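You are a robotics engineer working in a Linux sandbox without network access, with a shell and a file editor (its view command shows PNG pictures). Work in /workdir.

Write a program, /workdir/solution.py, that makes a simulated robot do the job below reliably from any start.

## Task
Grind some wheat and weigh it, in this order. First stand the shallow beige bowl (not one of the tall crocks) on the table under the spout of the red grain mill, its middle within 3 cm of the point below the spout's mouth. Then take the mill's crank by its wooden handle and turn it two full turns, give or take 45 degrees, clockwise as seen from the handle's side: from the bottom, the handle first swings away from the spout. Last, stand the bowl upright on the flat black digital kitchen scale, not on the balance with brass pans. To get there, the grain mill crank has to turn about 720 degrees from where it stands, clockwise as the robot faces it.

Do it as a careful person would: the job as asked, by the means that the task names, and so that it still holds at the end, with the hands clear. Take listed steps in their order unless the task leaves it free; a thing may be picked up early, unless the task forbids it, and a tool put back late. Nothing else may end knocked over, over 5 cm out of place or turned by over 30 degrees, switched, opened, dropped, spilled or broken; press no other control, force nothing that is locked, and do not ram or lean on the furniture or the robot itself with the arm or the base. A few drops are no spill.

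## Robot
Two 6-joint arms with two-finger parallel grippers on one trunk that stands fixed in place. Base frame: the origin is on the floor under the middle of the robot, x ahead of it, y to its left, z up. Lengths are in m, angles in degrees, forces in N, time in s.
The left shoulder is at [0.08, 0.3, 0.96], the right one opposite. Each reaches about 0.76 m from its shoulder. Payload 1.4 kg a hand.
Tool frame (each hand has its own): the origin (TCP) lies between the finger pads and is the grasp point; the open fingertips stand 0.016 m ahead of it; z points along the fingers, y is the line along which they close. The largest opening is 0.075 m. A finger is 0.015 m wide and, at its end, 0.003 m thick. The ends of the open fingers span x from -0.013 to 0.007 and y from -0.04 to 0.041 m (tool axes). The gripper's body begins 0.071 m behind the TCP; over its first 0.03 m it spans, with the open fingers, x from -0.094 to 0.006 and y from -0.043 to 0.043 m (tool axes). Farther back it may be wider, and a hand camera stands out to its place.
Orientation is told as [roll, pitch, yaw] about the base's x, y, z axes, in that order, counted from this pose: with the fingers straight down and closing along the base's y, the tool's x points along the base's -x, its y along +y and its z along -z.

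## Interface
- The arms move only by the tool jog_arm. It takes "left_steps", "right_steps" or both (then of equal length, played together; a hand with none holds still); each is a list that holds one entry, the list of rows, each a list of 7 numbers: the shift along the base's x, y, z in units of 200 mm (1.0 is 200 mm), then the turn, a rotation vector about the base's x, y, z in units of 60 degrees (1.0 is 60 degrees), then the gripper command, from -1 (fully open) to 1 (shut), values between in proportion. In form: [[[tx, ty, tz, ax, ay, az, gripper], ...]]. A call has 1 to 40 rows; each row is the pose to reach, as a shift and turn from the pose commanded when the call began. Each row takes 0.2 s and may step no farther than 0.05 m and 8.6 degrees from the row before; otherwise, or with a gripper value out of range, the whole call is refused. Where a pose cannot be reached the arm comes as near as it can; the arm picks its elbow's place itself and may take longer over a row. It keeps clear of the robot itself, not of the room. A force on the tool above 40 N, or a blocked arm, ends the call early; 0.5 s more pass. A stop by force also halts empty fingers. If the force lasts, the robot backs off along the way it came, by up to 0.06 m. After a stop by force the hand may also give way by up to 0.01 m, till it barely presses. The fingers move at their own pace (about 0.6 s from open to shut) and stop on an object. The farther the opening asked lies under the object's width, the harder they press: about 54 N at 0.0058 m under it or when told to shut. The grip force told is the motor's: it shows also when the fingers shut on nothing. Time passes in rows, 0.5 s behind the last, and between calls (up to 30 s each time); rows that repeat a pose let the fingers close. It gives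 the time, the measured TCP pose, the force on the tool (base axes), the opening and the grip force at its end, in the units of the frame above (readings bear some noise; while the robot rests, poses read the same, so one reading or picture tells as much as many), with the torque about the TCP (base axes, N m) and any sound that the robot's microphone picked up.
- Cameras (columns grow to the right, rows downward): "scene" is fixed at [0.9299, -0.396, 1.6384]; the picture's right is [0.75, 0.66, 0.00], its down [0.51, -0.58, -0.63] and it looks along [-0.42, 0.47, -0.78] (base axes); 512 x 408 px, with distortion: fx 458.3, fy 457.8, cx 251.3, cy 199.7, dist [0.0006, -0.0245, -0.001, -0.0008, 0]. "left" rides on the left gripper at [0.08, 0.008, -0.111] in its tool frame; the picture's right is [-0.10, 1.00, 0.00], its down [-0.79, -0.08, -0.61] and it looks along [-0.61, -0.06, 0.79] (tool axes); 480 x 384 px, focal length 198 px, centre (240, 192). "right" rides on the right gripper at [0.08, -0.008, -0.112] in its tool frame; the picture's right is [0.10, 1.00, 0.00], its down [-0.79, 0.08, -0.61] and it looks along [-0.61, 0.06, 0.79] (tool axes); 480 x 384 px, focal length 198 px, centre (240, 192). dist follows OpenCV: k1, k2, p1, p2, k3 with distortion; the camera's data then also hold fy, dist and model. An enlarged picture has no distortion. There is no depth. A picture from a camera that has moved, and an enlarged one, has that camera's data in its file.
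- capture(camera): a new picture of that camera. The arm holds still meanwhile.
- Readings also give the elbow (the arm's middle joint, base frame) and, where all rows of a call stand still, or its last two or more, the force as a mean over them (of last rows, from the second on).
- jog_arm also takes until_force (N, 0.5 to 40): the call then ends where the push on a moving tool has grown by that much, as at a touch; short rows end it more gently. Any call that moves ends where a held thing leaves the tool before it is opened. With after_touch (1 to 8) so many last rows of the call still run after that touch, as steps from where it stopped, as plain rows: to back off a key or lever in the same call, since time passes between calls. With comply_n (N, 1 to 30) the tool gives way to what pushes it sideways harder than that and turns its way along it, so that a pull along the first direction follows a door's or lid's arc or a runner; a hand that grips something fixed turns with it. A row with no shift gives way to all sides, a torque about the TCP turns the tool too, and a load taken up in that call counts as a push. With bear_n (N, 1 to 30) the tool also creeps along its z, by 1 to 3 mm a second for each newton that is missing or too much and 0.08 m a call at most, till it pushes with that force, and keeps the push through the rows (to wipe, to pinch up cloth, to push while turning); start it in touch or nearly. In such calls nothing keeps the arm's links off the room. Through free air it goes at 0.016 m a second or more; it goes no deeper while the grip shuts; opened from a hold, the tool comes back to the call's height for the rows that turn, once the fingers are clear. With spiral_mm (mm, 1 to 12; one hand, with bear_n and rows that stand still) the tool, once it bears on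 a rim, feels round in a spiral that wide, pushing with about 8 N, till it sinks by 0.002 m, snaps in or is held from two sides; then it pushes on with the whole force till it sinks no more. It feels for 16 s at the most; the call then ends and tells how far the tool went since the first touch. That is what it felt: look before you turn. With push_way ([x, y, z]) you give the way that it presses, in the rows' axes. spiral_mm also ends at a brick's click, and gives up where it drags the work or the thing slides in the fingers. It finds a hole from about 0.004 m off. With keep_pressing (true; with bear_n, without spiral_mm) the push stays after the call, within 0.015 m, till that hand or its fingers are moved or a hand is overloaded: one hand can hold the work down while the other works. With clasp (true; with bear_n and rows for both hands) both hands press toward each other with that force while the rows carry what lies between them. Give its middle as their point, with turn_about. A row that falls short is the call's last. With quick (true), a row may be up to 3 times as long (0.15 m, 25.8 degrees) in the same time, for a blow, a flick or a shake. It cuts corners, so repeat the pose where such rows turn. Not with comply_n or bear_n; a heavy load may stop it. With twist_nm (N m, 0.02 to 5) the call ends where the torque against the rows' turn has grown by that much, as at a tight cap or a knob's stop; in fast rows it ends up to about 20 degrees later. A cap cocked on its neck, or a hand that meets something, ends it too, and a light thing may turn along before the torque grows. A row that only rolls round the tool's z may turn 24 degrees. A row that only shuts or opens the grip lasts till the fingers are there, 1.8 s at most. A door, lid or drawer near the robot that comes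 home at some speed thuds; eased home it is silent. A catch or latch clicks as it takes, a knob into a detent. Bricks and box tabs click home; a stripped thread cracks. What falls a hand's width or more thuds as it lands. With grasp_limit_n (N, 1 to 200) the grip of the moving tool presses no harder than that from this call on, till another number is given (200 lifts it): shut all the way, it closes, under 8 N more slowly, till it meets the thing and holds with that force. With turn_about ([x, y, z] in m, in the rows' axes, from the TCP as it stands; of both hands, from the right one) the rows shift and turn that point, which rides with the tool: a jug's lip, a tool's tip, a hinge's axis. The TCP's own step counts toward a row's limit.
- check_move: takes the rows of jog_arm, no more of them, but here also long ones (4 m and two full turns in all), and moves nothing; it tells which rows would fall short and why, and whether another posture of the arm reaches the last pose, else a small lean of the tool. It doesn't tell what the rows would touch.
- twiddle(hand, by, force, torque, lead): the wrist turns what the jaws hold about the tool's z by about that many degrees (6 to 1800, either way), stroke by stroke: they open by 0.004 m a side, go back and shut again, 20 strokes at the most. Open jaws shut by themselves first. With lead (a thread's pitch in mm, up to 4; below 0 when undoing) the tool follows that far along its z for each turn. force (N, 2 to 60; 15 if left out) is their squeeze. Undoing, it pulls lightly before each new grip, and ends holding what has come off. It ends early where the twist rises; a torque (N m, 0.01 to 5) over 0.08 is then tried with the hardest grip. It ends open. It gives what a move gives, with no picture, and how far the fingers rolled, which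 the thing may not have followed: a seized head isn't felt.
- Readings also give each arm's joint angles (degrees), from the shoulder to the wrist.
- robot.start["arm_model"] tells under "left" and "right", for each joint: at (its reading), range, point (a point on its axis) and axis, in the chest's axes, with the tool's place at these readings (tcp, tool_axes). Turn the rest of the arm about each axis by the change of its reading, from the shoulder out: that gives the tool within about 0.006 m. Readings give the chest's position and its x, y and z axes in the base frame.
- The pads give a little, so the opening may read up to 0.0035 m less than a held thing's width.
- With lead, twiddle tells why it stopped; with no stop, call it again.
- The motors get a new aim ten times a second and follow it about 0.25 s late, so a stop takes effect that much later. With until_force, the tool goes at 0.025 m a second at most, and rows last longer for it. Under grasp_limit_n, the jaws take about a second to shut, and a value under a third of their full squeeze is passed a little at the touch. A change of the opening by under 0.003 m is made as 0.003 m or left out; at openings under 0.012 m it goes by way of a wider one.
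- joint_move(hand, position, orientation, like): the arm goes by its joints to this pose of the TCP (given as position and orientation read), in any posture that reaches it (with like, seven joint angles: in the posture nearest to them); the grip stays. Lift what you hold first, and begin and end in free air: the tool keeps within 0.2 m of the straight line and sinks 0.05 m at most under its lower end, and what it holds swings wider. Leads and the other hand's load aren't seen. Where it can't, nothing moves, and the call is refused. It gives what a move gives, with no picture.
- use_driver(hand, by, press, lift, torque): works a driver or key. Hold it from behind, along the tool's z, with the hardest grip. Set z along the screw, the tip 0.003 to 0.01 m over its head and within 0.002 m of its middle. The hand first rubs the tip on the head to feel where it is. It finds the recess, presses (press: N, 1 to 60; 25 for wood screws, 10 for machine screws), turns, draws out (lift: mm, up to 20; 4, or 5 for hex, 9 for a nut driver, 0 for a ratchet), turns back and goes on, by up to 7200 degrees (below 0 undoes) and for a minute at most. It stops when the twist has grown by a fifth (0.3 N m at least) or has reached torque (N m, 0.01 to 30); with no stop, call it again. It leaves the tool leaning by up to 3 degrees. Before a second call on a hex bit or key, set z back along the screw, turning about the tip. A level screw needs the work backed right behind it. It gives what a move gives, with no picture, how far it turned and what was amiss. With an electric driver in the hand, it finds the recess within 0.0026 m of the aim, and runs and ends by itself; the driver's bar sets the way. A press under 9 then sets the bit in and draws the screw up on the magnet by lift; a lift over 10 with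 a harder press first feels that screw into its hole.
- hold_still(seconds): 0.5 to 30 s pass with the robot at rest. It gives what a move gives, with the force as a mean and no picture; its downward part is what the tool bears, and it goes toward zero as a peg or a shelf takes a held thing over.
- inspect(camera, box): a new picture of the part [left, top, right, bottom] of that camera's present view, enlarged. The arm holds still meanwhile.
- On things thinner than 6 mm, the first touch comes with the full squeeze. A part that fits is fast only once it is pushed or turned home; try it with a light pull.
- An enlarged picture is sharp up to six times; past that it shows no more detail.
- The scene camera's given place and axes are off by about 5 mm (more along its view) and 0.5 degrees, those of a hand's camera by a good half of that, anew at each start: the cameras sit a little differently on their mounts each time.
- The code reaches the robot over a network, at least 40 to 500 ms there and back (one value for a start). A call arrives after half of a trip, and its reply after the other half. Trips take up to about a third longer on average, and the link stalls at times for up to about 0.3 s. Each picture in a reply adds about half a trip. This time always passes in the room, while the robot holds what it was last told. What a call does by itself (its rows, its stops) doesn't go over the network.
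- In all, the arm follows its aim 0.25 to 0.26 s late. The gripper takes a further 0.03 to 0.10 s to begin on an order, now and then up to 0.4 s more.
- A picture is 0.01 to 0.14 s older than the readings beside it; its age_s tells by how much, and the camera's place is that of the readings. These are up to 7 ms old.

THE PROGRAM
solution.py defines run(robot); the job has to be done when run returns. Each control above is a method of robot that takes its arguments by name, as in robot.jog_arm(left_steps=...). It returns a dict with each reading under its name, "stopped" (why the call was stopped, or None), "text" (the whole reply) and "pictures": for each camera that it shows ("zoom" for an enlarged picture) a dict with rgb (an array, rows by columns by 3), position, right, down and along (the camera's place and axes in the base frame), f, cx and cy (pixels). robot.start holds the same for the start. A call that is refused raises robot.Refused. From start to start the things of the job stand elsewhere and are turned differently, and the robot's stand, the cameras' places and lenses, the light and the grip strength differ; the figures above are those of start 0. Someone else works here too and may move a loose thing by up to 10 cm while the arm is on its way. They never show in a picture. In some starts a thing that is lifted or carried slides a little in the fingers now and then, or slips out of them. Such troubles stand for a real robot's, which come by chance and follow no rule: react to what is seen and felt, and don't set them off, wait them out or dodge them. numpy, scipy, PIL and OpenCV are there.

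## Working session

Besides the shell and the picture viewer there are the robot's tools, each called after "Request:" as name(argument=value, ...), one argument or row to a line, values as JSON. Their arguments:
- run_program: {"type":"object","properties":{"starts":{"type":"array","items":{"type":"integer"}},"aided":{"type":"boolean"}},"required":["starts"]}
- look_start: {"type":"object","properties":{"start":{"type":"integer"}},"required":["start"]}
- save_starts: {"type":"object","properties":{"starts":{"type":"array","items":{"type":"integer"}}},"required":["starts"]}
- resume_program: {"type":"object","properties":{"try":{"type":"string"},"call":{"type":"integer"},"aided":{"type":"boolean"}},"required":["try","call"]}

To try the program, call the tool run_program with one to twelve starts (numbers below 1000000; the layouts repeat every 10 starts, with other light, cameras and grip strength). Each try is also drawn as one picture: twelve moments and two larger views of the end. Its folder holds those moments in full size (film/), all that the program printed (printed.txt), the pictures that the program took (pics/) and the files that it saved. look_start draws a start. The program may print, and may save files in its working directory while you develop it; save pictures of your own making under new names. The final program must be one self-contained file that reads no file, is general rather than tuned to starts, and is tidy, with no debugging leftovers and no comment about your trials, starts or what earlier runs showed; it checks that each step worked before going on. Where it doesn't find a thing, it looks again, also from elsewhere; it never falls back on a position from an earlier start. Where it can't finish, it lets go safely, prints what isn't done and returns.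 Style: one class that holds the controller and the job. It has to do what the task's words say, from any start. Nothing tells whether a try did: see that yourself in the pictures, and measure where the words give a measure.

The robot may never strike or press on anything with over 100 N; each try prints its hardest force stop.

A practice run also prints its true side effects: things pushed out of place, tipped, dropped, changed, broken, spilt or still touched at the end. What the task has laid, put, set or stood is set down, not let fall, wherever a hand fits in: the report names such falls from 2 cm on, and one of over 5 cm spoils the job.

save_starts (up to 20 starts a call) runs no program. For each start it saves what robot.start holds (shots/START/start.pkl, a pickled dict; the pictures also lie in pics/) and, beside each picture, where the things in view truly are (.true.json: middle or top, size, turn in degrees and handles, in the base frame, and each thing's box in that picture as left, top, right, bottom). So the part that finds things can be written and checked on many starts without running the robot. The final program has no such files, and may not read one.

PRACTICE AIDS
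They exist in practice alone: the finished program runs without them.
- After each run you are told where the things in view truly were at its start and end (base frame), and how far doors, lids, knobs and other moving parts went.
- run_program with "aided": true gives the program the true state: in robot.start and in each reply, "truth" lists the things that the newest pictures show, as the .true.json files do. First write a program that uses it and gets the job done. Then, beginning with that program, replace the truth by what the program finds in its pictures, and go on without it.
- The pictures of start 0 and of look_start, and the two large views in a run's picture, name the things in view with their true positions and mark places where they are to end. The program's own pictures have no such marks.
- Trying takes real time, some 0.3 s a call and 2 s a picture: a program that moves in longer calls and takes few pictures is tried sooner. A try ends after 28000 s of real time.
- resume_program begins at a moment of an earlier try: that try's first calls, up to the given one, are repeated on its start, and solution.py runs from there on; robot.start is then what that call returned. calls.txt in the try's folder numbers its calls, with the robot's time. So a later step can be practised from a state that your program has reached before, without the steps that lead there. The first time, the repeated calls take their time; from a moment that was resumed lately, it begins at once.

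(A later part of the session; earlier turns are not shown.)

```bash
cd /workdir/dev; sed -n 830,1240p sol.py; cat dev.sh x3.py
```

```text
        steps = np.diff(self.inverse(hand, poses)[0], axis=0, prepend=[self.read_joints(hand)])
        joints = self.inverse(hand, np.array([stepped(pose, self.lead[hand]) for pose in poses]))[0]
        joints += JOINT_FRICTION * np.clip(steps / (0.15 * DEG), -1, 1)
        aims = self.forward(hand, np.clip(joints, JOINT_LOW, JOINT_HIGH))[0]
        return self.play(hand, aims, pace)

    def whereabouts(self, hand):
        return self.truly(hand, self.read_pose(hand))

    def settle(self, hand, pose, within=0.004):
        """Aim past a true pose by as much as the soft joints fall short of it. False if
        the hand stays far off, or if something holds the empty hand aside."""
        for attempt in range(4):
            miss = difference(self.read_pose(hand), self.as_read(hand, pose))
            far = max(np.linalg.norm(miss[:3]), 0.1 * np.linalg.norm(miss[3:]))
            strain = np.linalg.norm(difference(self.read_pose(hand), self.aim[hand])[:2])
            if far > 0.035 or self.opening[hand] > 0 and strain > 0.018:
                return False
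            if far < within or attempt == 3:
                return far < 0.012
            self.lead[hand] = self.lead[hand] + 0.8 * miss
            if not self.move(hand, [pose]):
                return False

    def relax(self, hand):
        """Aim at where the hand is, so that it pushes on nothing."""
        self.lead[hand] = np.zeros(6)
        self.play(hand, [self.read_pose(hand)])

    def grip(self, hand, opening):
        self.opening[hand] = opening
        self.play(hand, [self.aim[hand]])

    def travel(self, hand, joints):
        """Take the empty hand through free air to a posture."""
        way = self.route(hand, joints)
        self.lead[hand] = np.zeros(6)
        return way is not None and self.play(hand, self.forward(hand, way[1:])[0], pace=0.03)

    def go(self, hand, pose, opening):
        """Take the empty hand to a true pose, with the other one out of the way."""
        self.park(OTHER[hand])
        if self.opening[hand] != opening:
            self.grip(hand, opening)
        return self.travel(hand, self.inverse(hand, self.as_read(hand, pose))[0])

    def park(self, hand):
        """Fold the arm up at its own side, where it hides least from the scene camera."""
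        if hand in self.parked:
            return
        centres, radii = self.balls(hand, PARKING, WIDE_OPEN)
        costs = 0.2 * PARKING[:, 0] - 30 * np.minimum((self.room(centres) - radii).min(1), 0.06)
        if "mill" in self.things:
            places = [self.place("mill")] + [pose[:3, 3] for pose in self.things.values()]
            points = np.concatenate([place + ring(0.09, 0.02, 8) for place in places])
            eye = self.robot.start["pictures"]["scene"]["position"]
            costs += [5 * shadowed(points, eye, balls, radii + 0.02).mean() for balls in centres]
        if any(self.travel(hand, joints) for joints in PARKING[np.argsort(costs)[:3]]):
            self.parked.add(hand)

    # ------------------------------------------------------------------ finding the things

    def spot(self, picture, name):
        """Look for a thing where it last was, then anywhere, and for a bowl that lies aslant."""
        return (name in self.things and self.locate(picture, name, self.things[name])
                or self.locate(picture, name)
                or name == "bowl" and self.locate(picture, name, tilt=12 * DEG))

    def find(self, *names):
        """Find things with the scene camera, again with the arms folded, then with the hands'."""
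        missing = list(names)
        views = [("scene", None)] * 2 + [(hand, joints) for joints in LOOKOUTS for hand in SIDES]
        for index, (camera, joints) in enumerate(views):
            for hand in SIDES if index else ():
                if hand != camera:
                    self.park(hand)
            if joints is not None and not self.travel(camera, joints):
                continue
            picture = self.picture(camera)
            missing = [name for name in missing if not self.spot(picture, name)]
            if not missing:
                return
        raise RuntimeError("the " + missing[0] + " is nowhere to be seen")

    def stays(self, name, within=0.02):
        """False if the scene camera shows that a loose thing is no longer where it was."""
        before = self.things[name]
        if self.spot(self.picture("scene"), name):
            if np.linalg.norm(difference(before, self.things[name])[:3]) > within:
                return False
        self.things[name] = before
        return True

    # ------------------------------------------------------------------ the bowl

    def bowl_way(self, end):
        """Poses of the bowl from where it is to a place: low, but higher by the scale."""
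        places = np.linspace(self.things["bowl"][:3, 3], end, 24)
        gaps = box_gap(local(self.things["scale"], places), -SCALE_CORNER, SCALE_CORNER)
        places[:, 2] = TABLE_HEIGHT + CARRYING_HEIGHT + 0.015 * ramp(gaps, 0.1, 0.06)
        return np.r_[[self.things["bowl"]], shifted(places), [shifted(end)]]

    def pinch_ease(self, hand, bowl, tipping=0.0):
        """The ease of the pinches of a standing bowl up to some tipping, with coming and going."""
        poses = bowl @ PINCHES[TIPPINGS <= tipping]
        ease = np.minimum(*(self.ease(hand, near, PINCH_OPENING, ["bowl"])
                            for near in (poses, off_the_rim(poses))))
        return np.minimum(ease, ease * TIPPING_EASE[:len(ease)])

    def needed_tipping(self):
        """The tipping of the easiest pinch of the bowl where it stands."""
        eases = [self.pinch_ease(hand, self.things["bowl"], np.inf) for hand in SIDES]
        return TIPPINGS[np.max(eases, 0).argmax()]

    def plan_carry(self, hand, way, tipping=0.0, held=None):
        """The least ease on a way, and the best pinch at each of its poses, after a held one."""
        count = np.count_nonzero(TIPPINGS <= tipping)
        ease = self.ease(hand, way[:, None] @ PINCHES_ALOFT[:count], 0.01, ["bowl"])
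        ease = np.minimum(ease, ease * TIPPING_EASE[:count])
        upright = self.pinch_ease(hand, way[-1])
        ease[-1] = np.r_[upright, np.full(count - len(upright), -1)]
        if held is None:
            ease[0] = self.pinch_ease(hand, way[0], tipping)
        whim = self.random.uniform(0.88, 1, PINCH_GRID[1])[STYLES[:count]]
        costs = np.exp(-6 * ease * whim)
        total, choices = 8 * costs[-1], []
        for index in reversed(range(len(way) - 1)):
            changes = 1 if index in (0, len(way) - 2) else len(PINCH_CHANGES)
            swivelling = 0.004 * PINCH_CHANGES[:changes, 2:] ** 2
            options = total[NEXT_PINCHES[:changes, :count]] + swivelling
            choices.insert(0, NEXT_PINCHES[options.argmin(0), np.arange(count)])
            total = options.min(0) + costs[index] * (8 if index == 0 else 1)
        pinches = [total.argmin() if held is None else held]
        for choice in choices:
            pinches.append(choice[pinches[-1]])
        return ease[np.arange(len(way)), pinches].min(), pinches

    def stopover(self, end):
        """A free place on the table for changing the pinch or the hand on the way to the end."""
        def easiest(bowl, tipping=0.0):
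            eases = np.array([self.pinch_ease(hand, bowl, tipping) for hand in SIDES])
            return eases.reshape((len(SIDES), -1) + PINCH_GRID[1:]).max((1, 3))

        start = self.things["bowl"]
        here, there = easiest(start, self.needed_tipping()), easiest(shifted(end))
        grid = np.mgrid[0.09:0.4:0.04, -0.32:-0.04:0.04, -AXLE_HEIGHT:0].reshape(3, -1).T
        places = carried(self.things["mill"], grid)
        gaps = self.room(places[:, None] + BOWL_SURFACE[::6], ["bowl", "table"])
        places = places[gaps.min(1) > 0.02]
        if len(places) == 0:
            return end
        costs = [sum(np.exp(-6 * np.minimum(between, ease).max()) for ease in (here, there))
                 for between in map(easiest, shifted(places))]
        return places[np.argmin(costs + 0.1 * cdist(places, [start[:3, 3], end]).sum(1))]

    def face_bowl(self, hand, pose):
        """Go to a pose near the bowl and take the hand's bearings. False if the bowl has moved."""
        if not self.go(hand, pose, PINCH_OPENING) or not self.stays("bowl"):
            return False
        if self.correct(hand, "bowl"):
            return self.settle(hand, pose, 0.006)
        self.spot(self.picture(hand), "bowl")
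        return False

    def holds_bowl(self, hand):
        return 0.001 < self.reading[hand + "_grip_width"] < 0.016

    def pinch(self, hand, pose, tipping):
        """Go in to a pose on the rim and shut the fingers. True if they hold the bowl's wall.

        A flat hand has little room to either side of the wall, so it takes a second look."""
        for part in (0.45, 0) if tipping > 20 * DEG else (0,):
            joints, slack = self.inverse(hand, self.as_read(hand, off_the_rim(pose, part)))
            near = self.truly(hand, self.forward(hand, joints)[0])
            if slack < -0.02 or not self.move(hand, [near], 0.01) or not self.settle(hand, near):
                return False
            if part > 0 and not self.correct(hand, "bowl", doubt=0.25):
                return False
        self.grip(hand, 0)
        return self.holds_bowl(hand)

    def hover(self, hand, poses):
        """Lift the bowl and carry it through the poses. False if that was stopped or it is lost."""
        self.lead[hand][2] = max(self.lead[hand][2], DROOP)
        for part in np.split(poses, [1, len(poses) // 2]):
            if not self.move(hand, part, pace=0.01) or not self.holds_bowl(hand):
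                return False
            self.settle(hand, part[-1])
        return self.holds_bowl(hand)

    def set_down(self, hand):
        """Lower the carried bowl till it stands, and take the load off the arm."""
        floor = self.floor_below(self.things["bowl"][:3, 3])
        descent = self.whereabouts(hand)[2, 3] - floor - PINCH_HEIGHT
        self.play(hand, [shifted(-descent * UP) @ self.read_pose(hand)], pace=0.005)
        self.relax(hand)

    def deliver(self, hand, way, pinches, goal):
        """Carry the held bowl along the way and stand it at the end. Before letting go, make up
        for any slide in the fingers. Follow a scale that has moved, or else take the bowl back."""
        slide = np.eye(4)
        for _ in range(4):
            poses = way @ PINCHES_ALOFT[pinches] @ slide
            if not self.hover(hand, poses[1:-1]):
                apart = (poses - self.whereabouts(hand))[:, :3, 3]
                self.things["bowl"] = way[np.linalg.norm(apart, axis=1).argmin()]
                break
            self.things["bowl"] = way[-2]
            moved = goal == "scale" and not self.stays("scale")
            if not moved:
                self.set_down(hand)
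                self.things["bowl"] = way[-1]
                if (goal is None or not self.holds_bowl(hand)
                        or not self.locate(self.picture("scene"), "bowl", way[-1])
                        or self.bowl_stands(goal, 0.7)):
                    return
            pinch = self.things["bowl"] @ PINCHES[pinches[-1]]
            slide = np.linalg.inv(pinch) @ self.whereabouts(hand)
            onward = self.bowl_way(self.place(goal))
            ease, following = self.plan_carry(hand, onward, held=pinches[-1])
            if ease > 0.1:
                way, pinches = onward, following
            elif moved:
                way, pinches, goal = way[::-1], pinches[::-1], None
            else:
                return
        if self.holds_bowl(hand):
            self.set_down(hand)

    def carry_bowl(self, hand, way, pinches, goal):
        """Pinch the bowl's wall, take the bowl along the way and let go."""
        first = way[0] @ PINCHES[pinches[0]]
        if self.face_bowl(hand, off_the_rim(first)):
            if self.pinch(hand, first, TIPPINGS[pinches[0]]):
                self.deliver(hand, way, pinches, goal)
            self.grip(hand, PINCH_OPENING)
            self.move(hand, [off_the_rim(self.whereabouts(hand))], pace=0.01)

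    def place(self, goal):
        """The place below the mill's spout, or the middle of the scale's pan."""
        return carried(self.things[goal], PLACES[goal])

    def bowl_stands(self, goal, leniency):
        bowl = self.things["bowl"]
        miss = np.linalg.norm(bowl[:3, 3] - self.place(goal))
        return miss < leniency * TOLERANCES[goal] and bowl[2, 2] > np.cos(DEG)

    def doubt_distance(self):
        """The scene camera may put the bowl a little beyond reach when it is not. Suppose so
        until the nearer hand's own camera has had a look."""
        bowl = self.things["bowl"]
        slack, hand = max((self.inverse(hand, bowl @ PINCHES)[1].max(), hand) for hand in SIDES)
        if -0.035 < slack < 0 and hand not in self.looked:
            toward = unit((bowl[:3, 3] - SHOULDER_JOINT * [1, SIDES[hand], 1]) * [1, 1, 0])
            self.error[hand] = shifted(-slack * toward), np.eye(4)

    def best_carry(self, end):
        """The ease of carrying the bowl to a place with the better hand, and how to do it."""
        way, tipping = self.bowl_way(end), self.needed_tipping()
        (ease, pinches), hand = max((self.plan_carry(hand, way, tipping), hand) for hand in SIDES)
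        return ease, (hand, way, pinches)

    def bring_bowl(self, goal):
        """Stand the bowl at the goal, again till it is seen there with the hands away."""
        relays = 0
        for attempt in range(12):
            self.find("bowl", "scale")
            if self.bowl_stands(goal, 1 + 0.07 * attempt):
                return
            self.doubt_distance()
            ease, carry = self.best_carry(self.place(goal))
            heading = goal
            if ease < (0.25 if relays < 2 else 0.05):
                relayed, relay = self.best_carry(self.stopover(self.place(goal)))
                if relayed > max(ease, 0) and (relayed > 1.4 * ease or ease < 0.05):
                    ease, carry, heading, relays = relayed, relay, None, relays + 1
            if ease <= 0:
                raise RuntimeError("the bowl is out of reach")
            self.carry_bowl(*carry, heading)
            for hand in SIDES:
                self.park(hand)
        raise RuntimeError("the bowl could not be stood in its place")

    # ------------------------------------------------------------------ the crank

    def plan_stroke(self, last_hand):
        """The next stroke's hand, grip and end angle, such that the rest can be done as well.

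        The handle is fast on the crank, and a wrist can't follow it for a whole turn.
        Let go near the level, the crank would sink by its own weight."""
        grid = 10 * DEG
        poses = self.holding(HANDLE_GRIPS, np.arange(36)[:, None] * grid)
        held = np.array([self.ease(hand, poses, 0.026, ["crank"]) for hand in SIDES])
        free = np.min([[self.ease(hand, near, WIDE_OPEN, ["crank"]) for hand in SIDES]
                       for near in (poses, poses @ BACKED_OFF)], 0)
        dislike = [self.disliked_grips[hand] + 0.1 * (hand != last_hand) for hand in SIDES]
        final = round(FULL_TURNS / grid)
        now = min(round(self.crank_angle / grid), final - 1)
        stops = list(range(now + 1, final + 1))
        costs, strokes = {final: 0}, {}
        for start in reversed([now] + stops[:-1]):
            costs[start] = np.inf
            for end in (k for k in stops if start < k <= start + 22):
                ease = np.minimum(held[:, np.arange(start, end + 2) % 36].min(1),
                                  np.minimum(free[:, start % 36], free[:, end % 36]))
                ease -= dislike
                side, grip = np.unravel_index(ease.argmax(), ease.shape)
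                sinking = ramp(abs(np.sin(end * grid)), 0.75, 0.94)
                cost = costs[end] + 1 + 30 * np.exp(-7 * ease.max()) + 12 * sinking ** 2
                if cost < costs[start]:
                    costs[start] = cost
                    strokes[start] = list(SIDES)[side], HANDLE_GRIPS[grip], end * grid
        return strokes[now]

    def felt_angle(self, hand, near):
        """The crank's angle by the place of the hand that holds it."""
        _, y, z = local(self.things["mill"], carried(self.whereabouts(hand), HANDLE_IN_HAND))
        return near + (np.arctan2(y, -z) - near + np.pi) % (2 * np.pi) - np.pi

    def holding(self, grip, angle):
        """The hand's pose(s) with this grip of the handle when the crank is at the angle(s)."""
        return self.things["mill"] @ turned(AHEAD, angle) @ grip

    def wind(self, hand, grip, end):
        """Lead the handle round till the crank is felt to be at an angle, or doesn't follow."""
        aimed, turning = self.crank_angle, True
        while turning and self.crank_angle < end - 3 * DEG and aimed < end + 25 * DEG:
            if aimed < end:
                target = min(end, aimed + 140 * DEG)
            else:
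                target = aimed + end - self.crank_angle
            angles = np.linspace(aimed, target, int((target - aimed) / (6 * DEG)) + 2)
            turning = self.move(hand, self.holding(grip, angles[1:]))
            aimed, self.crank_angle = target, self.felt_angle(hand, (aimed + target) / 2)
            turning &= self.holds_handle(hand) and aimed - self.crank_angle < 30 * DEG

    def holds_handle(self, hand):
        return 0.017 < self.reading[hand + "_grip_width"] < 0.034

    def stroke(self, hand, grip, end):
        """Take the handle, turn the crank on to an angle, let go and look where it stands."""
        start = self.holding(grip, self.crank_angle)
        self.move(hand, [start @ BACKED_OFF])
        self.settle(hand, start @ BACKED_OFF, 0.006)
        if self.move(hand, [start], pace=0.012) and self.settle(hand, start):
            self.grip(hand, 0)
            if self.holds_handle(hand):
                self.wind(hand, grip, end)
                self.relax(hand)
            self.grip(hand, WIDE_OPEN)
        self.move(hand, [self.whereabouts(hand) @ BACKED_OFF], pace=0.012)
        self.correct(hand, "mill")

    def grind(self):
        """Turn the crank twice round, stroke by stroke, with the bowl under the spout."""
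        hand = "left"
        for _ in range(30):
            before = self.crank_angle
            if before > FULL_TURNS - 15 * DEG:
                return
            hand, grip, end = self.plan_stroke(hand)
            arrived = self.go(hand, self.holding(grip, before) @ BACKED_OFF, WIDE_OPEN)
            if not self.stays("bowl", 0.008):
                self.bring_bowl("mill")
                continue
            if arrived and self.correct(hand, "mill") and abs(self.crank_angle - before) < 12 * DEG:
                self.stroke(hand, grip, end)
            if self.crank_angle < (before + end) / 2:
                alike = np.einsum("gij,ij->g", HANDLE_GRIPS[:, :3, :3], grip[:3, :3]) > 2.7
                self.disliked_grips[hand] += 0.2 * alike
        raise RuntimeError("the crank could not be turned all the way")

    # ------------------------------------------------------------------ the job

    def look_around(self):
        self.find("mill")
        self.find("bowl", "scale")
        scale = local(self.things["mill"], carried(self.things["scale"], SCALE_SURFACE))
        self.beyond_scale = [((0.08, -3, -2), (2, scale[:, 1].min() - 0.04, -0.04))]

    def withdraw(self):
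        """Let go of whatever is held and take both hands away."""
        for hand in SIDES:
            if self.opening[hand] < PINCH_OPENING:
                if self.holds_bowl(hand):
                    self.set_down(hand)
                self.grip(hand, PINCH_OPENING)
                self.move(hand, [self.whereabouts(hand) @ BACKED_OFF], pace=0.01)
            self.park(hand)

    def work(self):
        steps = [("finding the mill, the bowl and the scale", self.look_around),
                 ("standing the bowl under the spout", lambda: self.bring_bowl("mill")),
                 ("turning the crank twice", self.grind),
                 ("standing the bowl on the scale", lambda: self.bring_bowl("scale"))]
        for index, (_, step) in enumerate(steps):
            try:
                step()
            except (RuntimeError, self.robot.Refused) as trouble:
                left_over = "; ".join(name for name, _ in steps[index:])
                print(f"Stopped: {trouble}. Not done: {left_over}.")
                self.withdraw()
                return
        print("The wheat is ground and the bowl stands on the scale.")


def run(robot):
    GrindAndWeigh(robot).work()
#!/bin/bash
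cd /workdir/dev; ./build.sh; cat sol.py wrap.py $1 > ../solution.py; python3 -m py_compile ../solution.py
_grip = Logged.grip
def grip(s, hand, opening):
    flat = abs(s.read_pose(hand)[2, 1]) > 0.6
    if opening == 0 and flat: s.peek('before', hand)
    r = _grip(s, hand, opening)
    if opening == 0 and flat: s.peek('shut', hand)
    return r
Logged.grip = grip
def MAIN(job):
    job.look_around(); job.bring_bowl('mill'); print('bowl placed')
```

```bash
cd /workdir/dev; cat wrap.py; ls ../runs | tail -30; ls ../runs/031_start128 ../runs/031_start128/film; export OMP_NUM_THREADS=1; python spout2.py 031_start128 031_start120 031_start126 031_start129; cat depth.py
```

```text
# ---- dev logging only
import pickle, time, traceback
np.set_printoptions(suppress=True, linewidth=200, precision=3)
MM = np.array([1e3] * 3 + [1 / DEG] * 4)
class Spy:
    def __init__(s, robot): s.r = robot; s.start = robot.start; s.Refused = robot.Refused; s.job = None; s.n = 0
    def jog_arm(s, **kw):
        rep = s.r.jog_arm(**kw); s.n += 1; s.last = rep
        extra = [f'{k}={v}' for k, v in rep.items() if 'reach' in k or 'sound' in k or 'heard' in k]
        if rep['stopped'] or extra: print('   !! call', s.n, rep['stopped'], extra)
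        return rep
    def capture(s, **kw):
        rep = s.r.capture(**kw); s.n += 1; s.truth = rep.get('truth', []); return rep
class Logged(GrindAndWeigh):
    depth = 0; log = []
    def state(s, h):
        d = difference(s.aim[h], s.read_pose(h)) * MM[:6]
        return f"P{s.read_pose(h)[:3,3]} off{d.round().astype(int)} F{np.round(s.reading[h+'_contact_force']).astype(int)} w{s.reading[h+'_grip_width']} f{s.reading[h+'_finger_force']}"
    def picture(s, camera):
        p = super().picture(camera)
        s.log.append(dict(camera=camera, n=s.robot.n, pic={k: v for k, v in p.items() if k not in ('planes', 'mill', 'bowl', 'scale', 'brass', 'gripper')}, reading={k: v for k, v in s.reading.items() if k not in ('pictures', 'truth')},
                          things=dict(s.things), error=dict(s.error), opening=dict(s.opening), crank=s.crank_angle, truth=s.robot.truth))
        tr = {t['name']: t for t in s.robot.truth}; txt = ''
        if 'flour bowl' in tr: txt += f" bowl {tr['flour bowl']['centre']} tilt {tr['flour bowl']['tilt']}"
        if 'grain mill crank' in tr: txt += f" crank {tr['grain mill crank']['now']}"
        print('  ' * s.depth + f'[pic {len(s.log)-1} call {s.robot.n} {camera}]{txt}')
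        return p
    def peek(s, label, hand, r=0.14):
        p = s.robot.start['pictures']['scene']; c = s.whereabouts(hand)[:3, 3]; u = s.project(p, c); d = r * p['f'] / np.linalg.norm(c - p['position'])
        u = np.clip(u, d, np.array(p['rgb'].shape[1::-1]) - d - 1)
        rep = s.robot.r.inspect(camera='scene', box=[int(u[0] - d), int(u[1] - d * .8), int(u[0] + d), int(u[1] + d * .8)]); s.robot.n += 1
        tr = {t['name']: t for t in rep.get('truth', [])}.get('flour bowl', {})
        print('PEEK', label, tr.get('centre'), 'tilt', tr.get('tilt'), s.state(hand), 'call', s.robot.n)
    moves = []
    def play(s, hand, poses, *a, **k):
        q0 = s.read_joints(hand); a0 = s.inverse(hand, s.aim[hand])[0]; r = super().play(hand, poses, *a, **k)
        s.moves.append((hand, s.robot.n, a0, s.inverse(hand, np.array(poses))[0], q0, s.read_joints(hand), s.reading[hand + '_grip_width'], r)); return r
    def measure(s, picture, name, doubt):
        m, st = super().measure(picture, name, doubt); print('  ' * s.depth + f'measure {name} {m:.2f} {(st*MM).round(1)}'); s.log[-1]['fit'] = (name, m, st); return m, st
    def fit(s, *a, **k):
        r = super().fit(*a, **k); s.last_match = max(s.last_match, r[0]); return r
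    def locate(s, picture, name, *a, **k):
        s.last_match = 0
        ok = super().locate(picture, name, *a, **k)
        print('  ' * s.depth + f'locate {name} {"near" if a else k or "any"} ' + (f'{s.things[name][:3,3]} tilt {np.degrees(np.arccos(min(1,s.things[name][2,2]))):.0f} match {s.last_match:.2f}' if ok else 'NO'))
        if ok: s.log[-1].setdefault('found', {})[name] = s.things[name]
        return ok
def logged(name, show):
    f = getattr(GrindAndWeigh, name)
    def g(s, *a, **k):
        if name == 'park' and a[0] in s.parked: return
        if show == 'enter': print('  ' * s.depth + f'> {name}', *[x for x in a if isinstance(x, (str, float, np.integer))])
        s.depth += 1
        try: r = f(s, *a, **k)
        finally: s.depth -= 1
        if show != 'enter': print('  ' * s.depth + f"{name} {show(s, a, r)} (call {s.robot.n}, t {s.reading['t']})")
        return r
    setattr(Logged, name, g)
for n in ('carry_bowl', 'stroke', 'bring_bowl', 'grind', 'draw_bowl'):
    if hasattr(GrindAndWeigh, n): logged(n, 'enter')
logged('move', lambda s, a, r: f'{a[0]} {r} ' + s.state(a[0]) + f' M{(difference(s.as_read(a[0], a[1][-1]), s.read_pose(a[0])) * MM[:6]).round().astype(int)}')
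for n in ('go', 'park', 'grip', 'relax', 'set_down', 'hover', 'pinch'): logged(n, lambda s, a, r: f'{a[0]} {r} ' + s.state(a[0]))
logged('settle', lambda s, a, r: f'{r} miss {(difference(s.as_read(a[0], a[1]), s.read_pose(a[0])) * MM[:6]).round(1)}')
logged('correct', lambda s, a, r: f'{r} shift {(s.error[a[0]][0][:3,3]*1e3).round(1)} turn {Rotation.from_matrix(s.error[a[0]][1][:3,:3]).as_rotvec(degrees=True).round(1)} crank {s.crank_angle/DEG:.1f}')
logged('plan_carry', lambda s, a, r: f'{a[0]} ease {r[0]:.2f} tip {(TIPPINGS[r[1]][[0,6,12,18]]/DEG).round()} style {STYLES[r[1][0]]} places {RIM_PLACES[r[1][0]]/DEG:.0f}..{RIM_PLACES[r[1][-1]]/DEG:.0f}')
logged('stopover', lambda s, a, r: f'{r}')
logged('plan_stroke', lambda s, a, r: f'{r[0]} to {r[2]/DEG:.0f}')
def run(robot):
    import io, contextlib
    job = Logged(Spy(robot)); job.log = []; job.moves = []; out = io.StringIO()
    with contextlib.redirect_stdout(out):
        try: MAIN(job)
        except Exception: print(traceback.format_exc())
    text = out.getvalue(); open('log.txt', 'w').write(text); lines = text.splitlines()
    print(' '.join(f'{k}:{text.count(k)}' for k in ('> carry', '> draw', '> stroke', 'correct False', '!!', ' NO', 'go left False', 'go right False', 'hover left False', 'hover right False')  if k in text))
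    print(lines[-1][:1500])
    pickle.dump(job.log, open('log.pkl', 'wb')); pickle.dump(job.moves, open('moves.pkl', 'wb'))
MAIN = lambda job: job.work()
024_start12
025_start104
025_start14
025_start4
025_start44
025_start64
026_start24
026_start64
026_start74
027_start111
027_start113
027_start114
027_start115
027_start119
028_start110
028_start112
028_start116
028_start117
028_start118
029_start118
030_start118
031_start120
031_start124
031_start126
031_start128
031_start129
032_start124
033_start124
034_start124
035_start124
../runs/031_start128:
calls.txt
film
film.png
pics
printed.txt
solution.py

../runs/031_start128/film:
00_0s.png
01_9s.png
02_43s.png
03_65s.png
04_88s.png
05_108s.png
06_155s.png
07_200s.png
08_244s.png
09_291s.png
10_334s.png
11_363s.png
031_start128 camera offset mm [-3.  5.] mill goal seen-true mm [ 7. -6.]
   to spout mm: 000:71 001:71 002:71 003:71 014:71 028:9 038:2 050:5 057:5 077:5 093:5 107:5 123:5 135:5 141:5 154:300 157:296 163:313 166:306 175:308
031_start120 camera offset mm [-6. 12.] mill goal seen-true mm [ 6. -8.]
   to spout mm: 000:75 001:75 002:75 003:75 014:75 030:3 042:9 049:9 068:9 085:9 100:9 116:9 128:9 135:9 162:130 169:129 182:335 185:318 193:314
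031_start126 camera offset mm [-10.   8.] mill goal seen-true mm [15. -8.]
   to spout mm: 000:229 001:229 002:229 003:229 018:229 040:8 050:4 060:5 067:5 082:5 097:5 112:5 125:5 136:5 152:345 155:312 162:306
031_start129 camera offset mm [-9.  1.] mill goal seen-true mm [ 9. -2.]
   to spout mm: 000:171 001:171 002:171 003:171 014:171 038:10 050:4 060:6 068:6 081:6 097:6 113:6 129:6 145:6 157:6 168:6 183:295 186:298 193:310
import sys,glob,json,pickle,types
from PIL import Image
from sol import *
np.set_printoptions(suppress=True,precision=1)
def load(f):
    d=json.load(open(f[:-4]+'.json'))
    p={k:(np.array(v) if isinstance(v,list) else v) for k,v in d.items()};p['rgb']=np.array(Image.open(f).convert('RGB'));return p
def tool_of(p,hand):
    s=1 if hand=='left' else -1
    C=np.array([[-0.10*s,1,0],[-0.79,-0.08*s,-0.61],[-0.61,-0.06*s,0.79]]);U,_,V=np.linalg.svd(C);C=U@V
    R=np.array([p['right'],p['down'],p['along']]).T@C;T=np.eye(4);T[:3,:3]=R;T[:3,3]=p['position']-R@[0.08,0.008*s,-0.1115];return T
def depth(f,centre,tilt,width,hand='right'):
    j=GrindAndWeigh(types.SimpleNamespace(start=pickle.load(open('/workdir/shots/4/start.pkl','rb'))))
    j.things['mill']=shifted([0,2,1]);j.hidden=lambda p,pts,px: j.sample(p['gripper'],px)>0
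    p=j.prepared(load(f));T=tool_of(p,hand);j.reading=dict(j.reading,**{hand+'_grip_width':width});p['hand']=hand;p['gripper']=j.gripper_mask(p,hand,T)
    j.things['bowl']=shifted(centre)@turned(LEFT,-tilt*DEG)@shifted(-0.0305*UP)
    m,st=j.measure(p,'bowl',1.0);B=stepped(j.things['bowl'],st,p['position'])
    rim=local(T,carried(B,ring(BOWL_RADIUS,BOWL_HEIGHT,720)));k=np.where(rim[:,2]<0.06,abs(rim[:,0]),9).argmin()
    print(f,'match',round(m,2),'rim in tool at x=0',rim[k]*1e3,'nearest',rim[rim[:,2].argmin()]*1e3,'step',st[:6]*np.repeat([1e3,1/DEG],3),'read',T[:3,3]*1e3)
if __name__=='__main__':
    depth('../runs/031_start124/pics/019_right.png',[.904,-.306,.871],0,.05)
    depth('../runs/031_start124/pics/025_right.png',[.904,-.306,.871],0,.05)
    depth('../runs/032_start124/pics/030_right.png',[.904,-.306,.871],0,.05)
    depth('../runs/033_start124/pics/031_right.png',[.899,-.311,.894],53,.004)
    depth('../runs/034_start124/pics/035_right.png',[.897,-.312,.892],52,.004)
```

View /workdir/runs/031_start129/film.png

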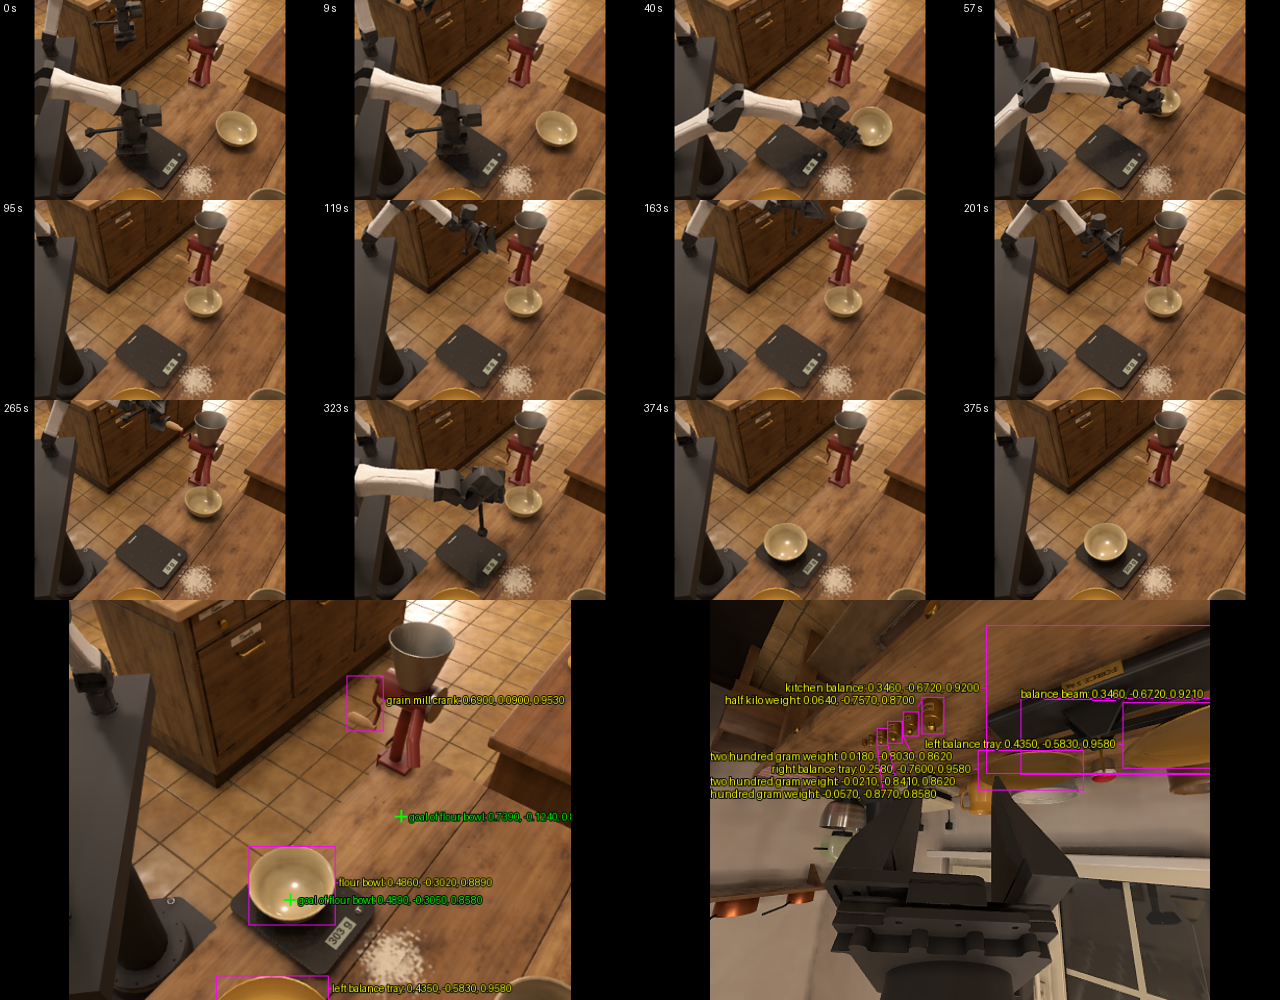

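```bash
cd /workdir/runs; cat 031_start129/printed.txt; sed -n 1,60p 031_start129/calls.txt | cut -c1-220; grep -il "force" 027_start119/calls.txt; grep -i "stop" 027_start119/calls.txt 031_start129/calls.txt | cut -c1-300
```

```text
The wheat is ground and the bowl stands on the scale.
1 0.1 s capture
2 1.5 s capture
3 2.3 s capture
4 9.3 s jog_arm
5 14.8 s jog_arm
6 19.2 s jog_arm
7 20.3 s jog_arm
8 25.9 s jog_arm
9 28.6 s jog_arm
10 28.9 s capture
11 29.3 s capture
12 30.9 s jog_arm
13 31.8 s jog_arm
14 32.7 s jog_arm
15 34.5 s jog_arm
16 34.7 s capture
17 36.5 s jog_arm
18 37.9 s jog_arm
19 39.8 s jog_arm
20 40.8 s jog_arm
21 42.0 s jog_arm
22 42.9 s jog_arm
23 46.2 s jog_arm
24 47.2 s jog_arm
25 51.3 s jog_arm
26 52.2 s jog_arm
27 55.6 s jog_arm
28 56.5 s jog_arm
29 56.8 s capture
30 59.4 s jog_arm
31 60.5 s jog_arm
32 61.4 s jog_arm
33 62.4 s jog_arm
34 65.5 s jog_arm
35 66.5 s jog_arm
36 69.7 s jog_arm
37 73.5 s jog_arm
38 74.4 s jog_arm
39 74.7 s capture
40 76.1 s jog_arm
41 78.7 s jog_arm
42 84.3 s jog_arm
43 89.8 s jog_arm
44 95.3 s jog_arm
45 98.7 s jog_arm
46 98.9 s capture
47 105.4 s jog_arm
48 111.0 s jog_arm
49 116.5 s jog_arm
50 119.2 s jog_arm
51 119.5 s capture
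52 119.9 s capture
53 122.7 s jog_arm
54 124.6 s jog_arm
55 125.9 s jog_arm
56 130.4 s jog_arm
57 131.4 s jog_arm
58 133.2 s jog_arm
59 135.3 s jog_arm
60 135.5 s capture
```

```bash
cd /workdir/runs; sed -n 1,40p 031_start124/calls.txt | tr '\n' ';'; echo; for r in 033_start124 034_start124 035_start124; do echo == $r; ls $r $r/pics | tr '\n' ' '; echo; cat $r/printed.txt | cut -c1-250 | head -40; done; echo; grep -n -A40 "> carry_bowl" 026_start24/log.txt | cut -c1-200 | head -70
```

```text
1 0.2 s capture;2 1.7 s capture;3 2.7 s capture;4 16.2 s jog_arm;5 21.7 s jog_arm;6 27.4 s jog_arm;7 31.4 s jog_arm;8 32.6 s jog_arm;9 38.3 s jog_arm;10 43.9 s jog_arm;11 45.8 s jog_arm;12 46.0 s capture;13 46.5 s capture;14 48.2 s jog_arm;15 49.2 s jog_arm;16 51.0 s jog_arm;17 52.1 s jog_arm;18 52.4 s capture;19 54.5 s jog_arm;20 56.5 s jog_arm;21 58.3 s jog_arm;22 59.3 s jog_arm;23 60.3 s jog_arm;24 61.5 s jog_arm;25 63.7 s jog_arm;26 65.0 s jog_arm;27 67.9 s jog_arm;28 73.6 s jog_arm;29 79.2 s jog_arm;30 84.8 s jog_arm;31 88.0 s jog_arm;32 88.3 s capture;33 101.2 s jog_arm;34 106.9 s jog_arm;35 112.5 s jog_arm;36 116.8 s jog_arm;37 117.1 s capture;38 117.6 s capture;39 120.2 s jog_arm;40 120.5 s capture;
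== 033_start124
033_start124: calls.txt film film.png pics printed.txt solution.py  033_start124/pics: 030_zoom.json 030_zoom.png 031_right.json 031_right.png 
{'stopped': 'stopped in row 1 (right hand): the force on the tool passed its limit at 40 N (the readings are from after the stop); the commanded pose is now the measured one', 't': 56.1, 'right_position': [0.8224, -0.3058, 0.8634], 'right_orientation
t: 56.1
left_position: [0.0813, 0.5289, 1.0959]
left_orientation: [-0.3, -39.6, 85.2]
left_contact_force: [-0.7, 0.0, 0.4]
left_mean force: [0.22, 0.7, 1.04]
left_moment: [-0.02, -0.04, 0.02]
left_grip_width: 0.0749
left_finger_force: 0.1
left_joint angles: [-84.8, -29.8, 0.0, 105.2, 65.0, 89.9, 0.3]
left_elbow: [0.0498, 0.189, 1.1891]
right_position: [0.8224, -0.3058, 0.8634]
right_orientation: [-77.2, -12.2, 107.8]
right_contact_force: [7.2, -0.2, -0.2]
right_mean force: [-6.82, -0.29, 1.95]
right_moment: [-0.06, 0.53, 0.0]
right_grip_width: 0.004
right_finger_force: 54.9
right_joint angles:
[{'name': 'flour bowl', 'centre': [0.899, -0.311, 0.894], 'size': [0.15, 0.15, 0.061], 'yaw': -159.0, 'tilt': 53, 'foot_top_z': [0.804, 0.984]}]
== 034_start124
034_start124: calls.txt film film.png pics printed.txt solution.py  034_start124/pics: 034_zoom.json 034_zoom.png 035_right.json 035_right.png 
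{'stopped': None, 't': 60.1, 'right_position': [0.8201, -0.3066, 0.8646], 'right_orientation': [-76.7, -12.4, 107.4], 'right_contact_force': [-3.1, -0.5, 0.4], 'right_moment': [0.05, 0.33, 0.02], 'right_grip_width': 0.004, 'right_finger_force': 55.1,
t: 60.1
left_position: [0.0812, 0.5289, 1.0959]
left_orientation: [-0.3, -39.6, 85.2]
left_contact_force: [-0.7, 0.0, 0.4]
left_moment: [0.0, 0.01, -0.01]
left_grip_width: 0.0749
left_finger_force: 0.1
left_joint angles: [-84.8, -29.8, 0.0, 105.2, 65.0, 89.9, 0.3]
left_elbow: [0.0498, 0.1891, 1.1889]
right_position: [0.8201, -0.3066, 0.8646]
right_orientation: [-76.7, -12.4, 107.4]
right_contact_force: [-3.1, -0.5, 0.4]
right_moment: [0.05, 0.33, 0.02]
right_grip_width: 0.004
right_finger_force: 55.1
right_joint angles: [-2.1, 81.8, 0.0, 37.7, -15.4, 68.1, -82.5]
right_elbow: [0.3408, -0.31, 0
[{'name': 'flour bowl', 'centre': [0.897, -0.312, 0.892], 'size': [0.15, 0.15, 0.061], 'yaw': -160.0, 'tilt': 52, 'foot_top_z': [0.803, 0.982]}]
== 035_start124
035_start124: calls.txt film film.png pics printed.txt solution.py  035_start124/pics: 038_zoom.json 038_zoom.png 039_right.json 039_right.png 
{'stopped': None, 't': 67.0, 'right_position': [0.7151, -0.2509, 0.9495], 'right_orientation': [-53.2, -17.6, 110.4], 'right_contact_force': [2.6, -0.1, 0.5], 'right_moment': [-0.06, -0.12, -0.07], 'right_grip_width': 0.0, 'right_finger_force': 41.5,
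t: 67.0
left_position: [0.0813, 0.5289, 1.0958]
left_orientation: [-0.3, -39.6, 85.2]
left_contact_force: [-0.9, 0.1, 0.5]
left_moment: [0.0, 0.01, -0.02]
left_grip_width: 0.0749
left_finger_force: 0.1
left_joint angles: [-84.8, -29.8, 0.0, 105.2, 65.0, 89.9, 0.3]
left_elbow: [0.0498, 0.1891, 1.1889]
right_position: [0.7151, -0.2509, 0.9495]
right_orientation: [-53.2, -17.6, 110.4]
right_contact_force: [2.6, -0.1, 0.5]
right_moment: [-0.06, -0.12, -0.07]
right_grip_width: 0.0
right_finger_force: 41.5
right_joint angles: [1.5, 48.9, 0.0, 61.5, 18.9, 64.5, -87.8]
right_elbow: [0.2788, -0.294, 1.
[{'name': 'flour bowl', 'centre': [0.955, -0.305, 0.871], 'size': [0.15, 0.15, 0.061], 'yaw': -166.0, 'tilt': 0, 'foot_top_z': [0.84, 0.901]}]

15:  > carry_bowl right
16-      park left None P[0.081 0.529 1.098] off[1 0 1 0 0 0] F[ 2  0 -1] w0.0749 f0.1 (call 7, t 27.8)
17-      grip right None P[ 0.29  -0.164  1.005] off[0 0 0 0 0 0] F[ 0 -2  0] w0.0502 f0.0 (call 8, t 29.1)
18-    go right True P[ 0.755 -0.301  0.935] off[-3  1  3  0  1  0] F[-3  1  2] w0.0502 f0.1 (call 11, t 41.5)
19-    [pic 3 call 12 scene] bowl [0.904, -0.306, 0.871] tilt 0 crank -0.0
20-    locate bowl near [ 0.902 -0.306  0.84 ] tilt 0 match 0.98
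21-      [pic 4 call 13 right] bowl [0.904, -0.306, 0.871] tilt 0 crank -0.0
22-      measure bowl 0.90 [ -6.8 -10.1  -2.3   4.9  -1.1  -1.3   0. ]
23-    correct True shift [ 3.6  9.7 -9.7] turn [-2.7 -0.1 -4.4] crank 0.0 (call 13, t 41.5)
24-      move right True P[ 0.753 -0.32   0.945] off[0 2 1 0 0 0] F[ 8  0 -2] w0.0502 f0.1 M[-1 -8  2  3 -1 -1] (call 14, t 43.0)
25-      move right True P[ 0.754 -0.315  0.943] off[-2 -2 -6  0  1  0] F[ 2 -2 -2] w0.0502 f0.0 M[ 0 -3  1  1  0  0] (call 15, t 43.8)
26-    settle True miss [-0.3 -3.1  0.9  0.7 -0.4 -0.4] (call 15, t 43.8)
27-      move right True P[ 0.796 -0.315  0.924] off[-2 -2  9  0 -1  0] F[-13   1   3] w0.0502 f0.1 M[-1 -2  7  1 -1  0] (call 16, t 45.5)
28-        move right True P[ 0.798 -0.315  0.917] off[-2 -2  8  0 -1  0] F[-9  0  2] w0.0502 f0.0 M[ 0 -1  1  0  0  0] (call 17, t 46.3)
29-      settle True miss [ 0.3 -1.5  0.7  0.3  0.1 -0. ] (call 17, t 46.3)
30-        [pic 5 call 18 right] bowl [0.904, -0.306, 0.871] tilt 0 crank -0.0
31-        measure bowl 0.85 [ 0.9  3.1 -0.4  0.1 -0.1  0.3  0. ]
32-      correct True shift [ 3.2  6.1 -9.6] turn [-2.8  0.2 -4.4] crank 0.0 (call 18, t 46.3)
33-      move right True P[ 0.834 -0.311  0.899] off[ 0 -2 12  0 -1  0] F[-13   0   3] w0.0498 f0.0 M[ 1 -1  4  0  0  0] (call 19, t 48.1)
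34-        move right True P[ 0.834 -0.313  0.898] off[ 0 -2  2  0  0  0] F[ 3  0 -2] w0.0502 f0.0 M[ 1 -2  2  0  0  0] (call 20, t 49.1)
35-      settle True miss [ 1.1 -2.3  2.2  0.2  0.2  0.1] (call 20, t 49.1)
36-PEEK before [0.91, -0.305, 0.871] tilt 0 P[ 0.834 -0.313  0.898] off[ 0 -2  2  0  0  0] F[ 3  0 -2] w0.0502 f0.0 call 21
37-      grip right None P[ 0.828 -0.312  0.863] off[ -6  -1 -33   1   6   0] F[-15   1   2] w0.0036 f54.6 (call 22, t 50.4)
38-PEEK shut [0.903, -0.31, 0.893] tilt 53 P[ 0.828 -0.312  0.863] off[ -6  -1 -33   1   6   0] F[-15   1   2] w0.0036 f54.6 call 23
39-    pinch right True P[ 0.828 -0.312  0.863] off[ -6  -1 -33   1   6   0] F[-15   1   2] w0.0036 f54.6 (call 23, t 50.4)
40-      move right True P[ 0.826 -0.31   0.866] off[ -8  -1 -60   1   7   0] F[ 0  0 -5] w0.0036 f54.8 M[ -7   1 -29   1   7   0] (call 24, t 51.9)
41-        move right True P[ 0.836 -0.311  0.898] off[ -4   1 -43   1   7   0] F[ 0  0 -1] w0.0036 f55.1 M[ 2 -1  2  1  2  0] (call 25, t 52.7)
42-      settle True miss [ 2.5 -0.6  2.3  0.5  1.8 -0.3] (call 25, t 52.7)
43-      move right True P[ 0.709 -0.261  0.935] off[-14   0 -21   0   5  -1] F[-14   1  -4] w0.0036 f55.1 M[-7 -1 23  0  0 -1] (call 26, t 57.6)
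44-        move right True P[ 0.71  -0.261  0.906] off[-18  -1 -28   0   7  -1] F[0 0 0] w0.0036 f54.9 M[-6 -1 -5  0  2 -1] (call 27, t 58.6)
45-        move right True P[ 0.718 -0.259  0.911] off[-16   0 -33   0   7  -1] F[ 8 -1 -1] w0.0036 f55.1 M[ 2  1 -1  0  0  0] (call 28, t 59.5)
46-      settle True miss [ 2.5  1.1 -0.8  0.1  0.1  0.1] (call 28, t 59.5)
47-      move right True P[ 0.596 -0.174  0.959] off[-13  -4 -12   0   3   0] F[-10  -2  -6] w0.0036 f55.0 M[ 4 -1 18  0 -3  1] (call 29, t 64.9)
48-        move right True P[ 0.593 -0.174  0.942] off[-11  -4 -11  -1   4   0] F[-7 -2 -4] w0.0036 f55.0 M[ 1 -1  1 -1  0  0] (call 30, t 65.7)
49-      settle True miss [ 0.6 -1.4  0.7 -0.5  0.2  0.1] (call 30, t 65.7)
50-    hover right True P[ 0.593 -0.174  0.942] off[-11  -4 -11  -1   4   0] F[-7 -2 -4] w0.0036 f55.0 (call 30, t 65.7)
51-      relax right None P[ 0.592 -0.174  0.914] off[-1  0  1  0  0  0] F[-2  0 -2] w0.0036 f55.2 (call 32, t 69.2)
52-    set_down right None P[ 0.592 -0.174  0.914] off[-1  0  1  0  0  0] F[-2  0 -2] w0.0036 f55.2 (call 32, t 69.2)
53-    grip right None P[ 0.592 -0.174  0.914] off[0 0 1 0 0 0] F[-1  0 -1] w0.0502 f0.0 (call 33, t 70.3)
54-    move right True P[ 0.572 -0.173  0.991] off[ 2 -1 -6  0  1  0] F[6 0 2] w0.0502 f0.0 M[1 0 0 0 0 0] (call 34, t 72.7)
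55-  park right None P[ 0.081 -0.53   1.1  ] off[ 1 -1  2  0  0  0] F[ 1 -1  2] w0.0502 f0.1 (call 38, t 91.7)
--
61:  > carry_bowl right mill
62-    go right True P[ 0.588 -0.254  0.97 ] off[-1 -2  6  0  0  0] F[1 0 2] w0.0502 f0.1 (call 43, t 109.7)
63-    [pic 7 call 44 scene] bowl [0.665, -0.179, 0.871] tilt 0 crank -0.0
64-    locate bowl near [ 0.665 -0.18   0.84 ] tilt 0 match 0.95
65-      [pic 8 call 45 right] bowl [0.665, -0.179, 0.871] tilt 0 crank -0.0
66-      measure bowl 0.88 [  0.    4.9 -11.5   2.5  -3.1   0.8   0. ]
67-    correct True shift [ 3.2 -0.2 -3.3] turn [ 0.3  1.8 -6.5] crank 0.0 (call 45, t 109.7)
68-      move right True P[ 0.588 -0.241  0.949] off[ 0 -3  0 -1  1  0] F[2 1 1] w0.0502 f0.0 M[ 0  5 -8  2 -2  0] (call 46, t 111.2)
69-      move right True P[ 0.588 -0.245  0.954] off[-1  1 -5  0  0  0] F[ 0  0 -2] w0.0502 f0.0 M[ 0  2 -4  1 -1  0] (call 47, t 111.9)
70-    settle True miss [-0.1  1.7 -3.7  0.6 -0.6  0.4] (call 47, t 111.9)
71-      move right True P[ 0.634 -0.243  0.889] off[-3  1  2  0  0  0] F[-5  0  1] w0.0502 f0.0 M[-1  2 -3  1  0  0] (call 48, t 114.3)
72-      settle True miss [-0.9  2.  -3.2  0.6 -0.3 -0. ] (call 48, t 114.3)
73-      grip right None P[ 0.64  -0.241  0.896] off[ 2  3  9  1 -1  0] F[-4 -1  1] w0.0076 f54.9 (call 49, t 115.6)
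74-    pinch right True P[ 0.64  -0.241  0.896] off[ 2  3  9  1 -1  0] F[-4 -1  1] w0.0076 f54.9 (call 49, t 115.6)
75-      move right True P[ 0.622 -0.246  0.928] off[-15  -1 -37  -1   6   0] F[10  1 -4] w0.0073 f54.8 M[-13  -1  -5  -1   5   0] (call 50, t 117.8)
76-        move right True P[ 0.634 -0.246  0.936] off[-12  -2 -18  -2   5   0] F[ 0  1 -1] w0.0073 f55.2 M[-1 -1  4  0  0  0] (call 51, t 118.5)
77-      settle True miss [-0.8 -0.7  3.5 -0.2  0.4  0.1] (call 51, t 118.5)
78-      move right True P[ 0.653 -0.239  0.933] off[-14  -5 -25  -2   5   0] F[-5 -2 -3] w0.0073 f54.7 M[-2 -2  0  0  1  0] (call 52, t 121.3)
79-      settle True miss [-2.1 -1.5  0.1 -0.5  0.7  0.2] (call 52, t 121.3)
80-      move right True P[ 0.667 -0.227  0.93 ] off[-15  -4 -28  -2   5   1] F[-4 -1 -2] w0.0073 f54.3 M[-3  0 -3 -1  1  1] (call 53, t 124.3)
81-        move right True P[ 0.67  -0.227  0.933] off[-16  -4 -28  -2   6   1] F[ 0  1 -3] w0.0073 f55.3 M[0 0 1 0 0 0] (call 54, t 125.0)
82-      settle True miss [-0.3 -0.4  0.9 -0.   0.3  0.2] (call 54, t 125.0)
83-    hover right True P[ 0.67  -0.227  0.933] off[-16  -4 -28  -2   6   1] F[ 0  1 -3] w0.0073 f55.3 (call 54, t 125.0)
84-      relax right None P[ 0.668 -0.228  0.903] off[0 0 1 0 0 0] F[1 1 0] w0.0073 f55.2 (call 56, t 129.1)
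85-    set_down right None P[ 0.668 -0.228  0.903] off[0 0 1 0 0 0] F[1 1 0] w0.0073 f55.2 (call 56, t 129.1)
86-    [pic 9 call 57 scene] bowl [0.692, -0.169, 0.874] tilt 5 crank -0.0
87-    locate bowl near NO
88-    grip right None P[ 0.668 -0.228  0.903] off[0 0 1 0 0 0] F[-2 -1  0] w0.0502 f0.0 (call 58, t 130.2)
```

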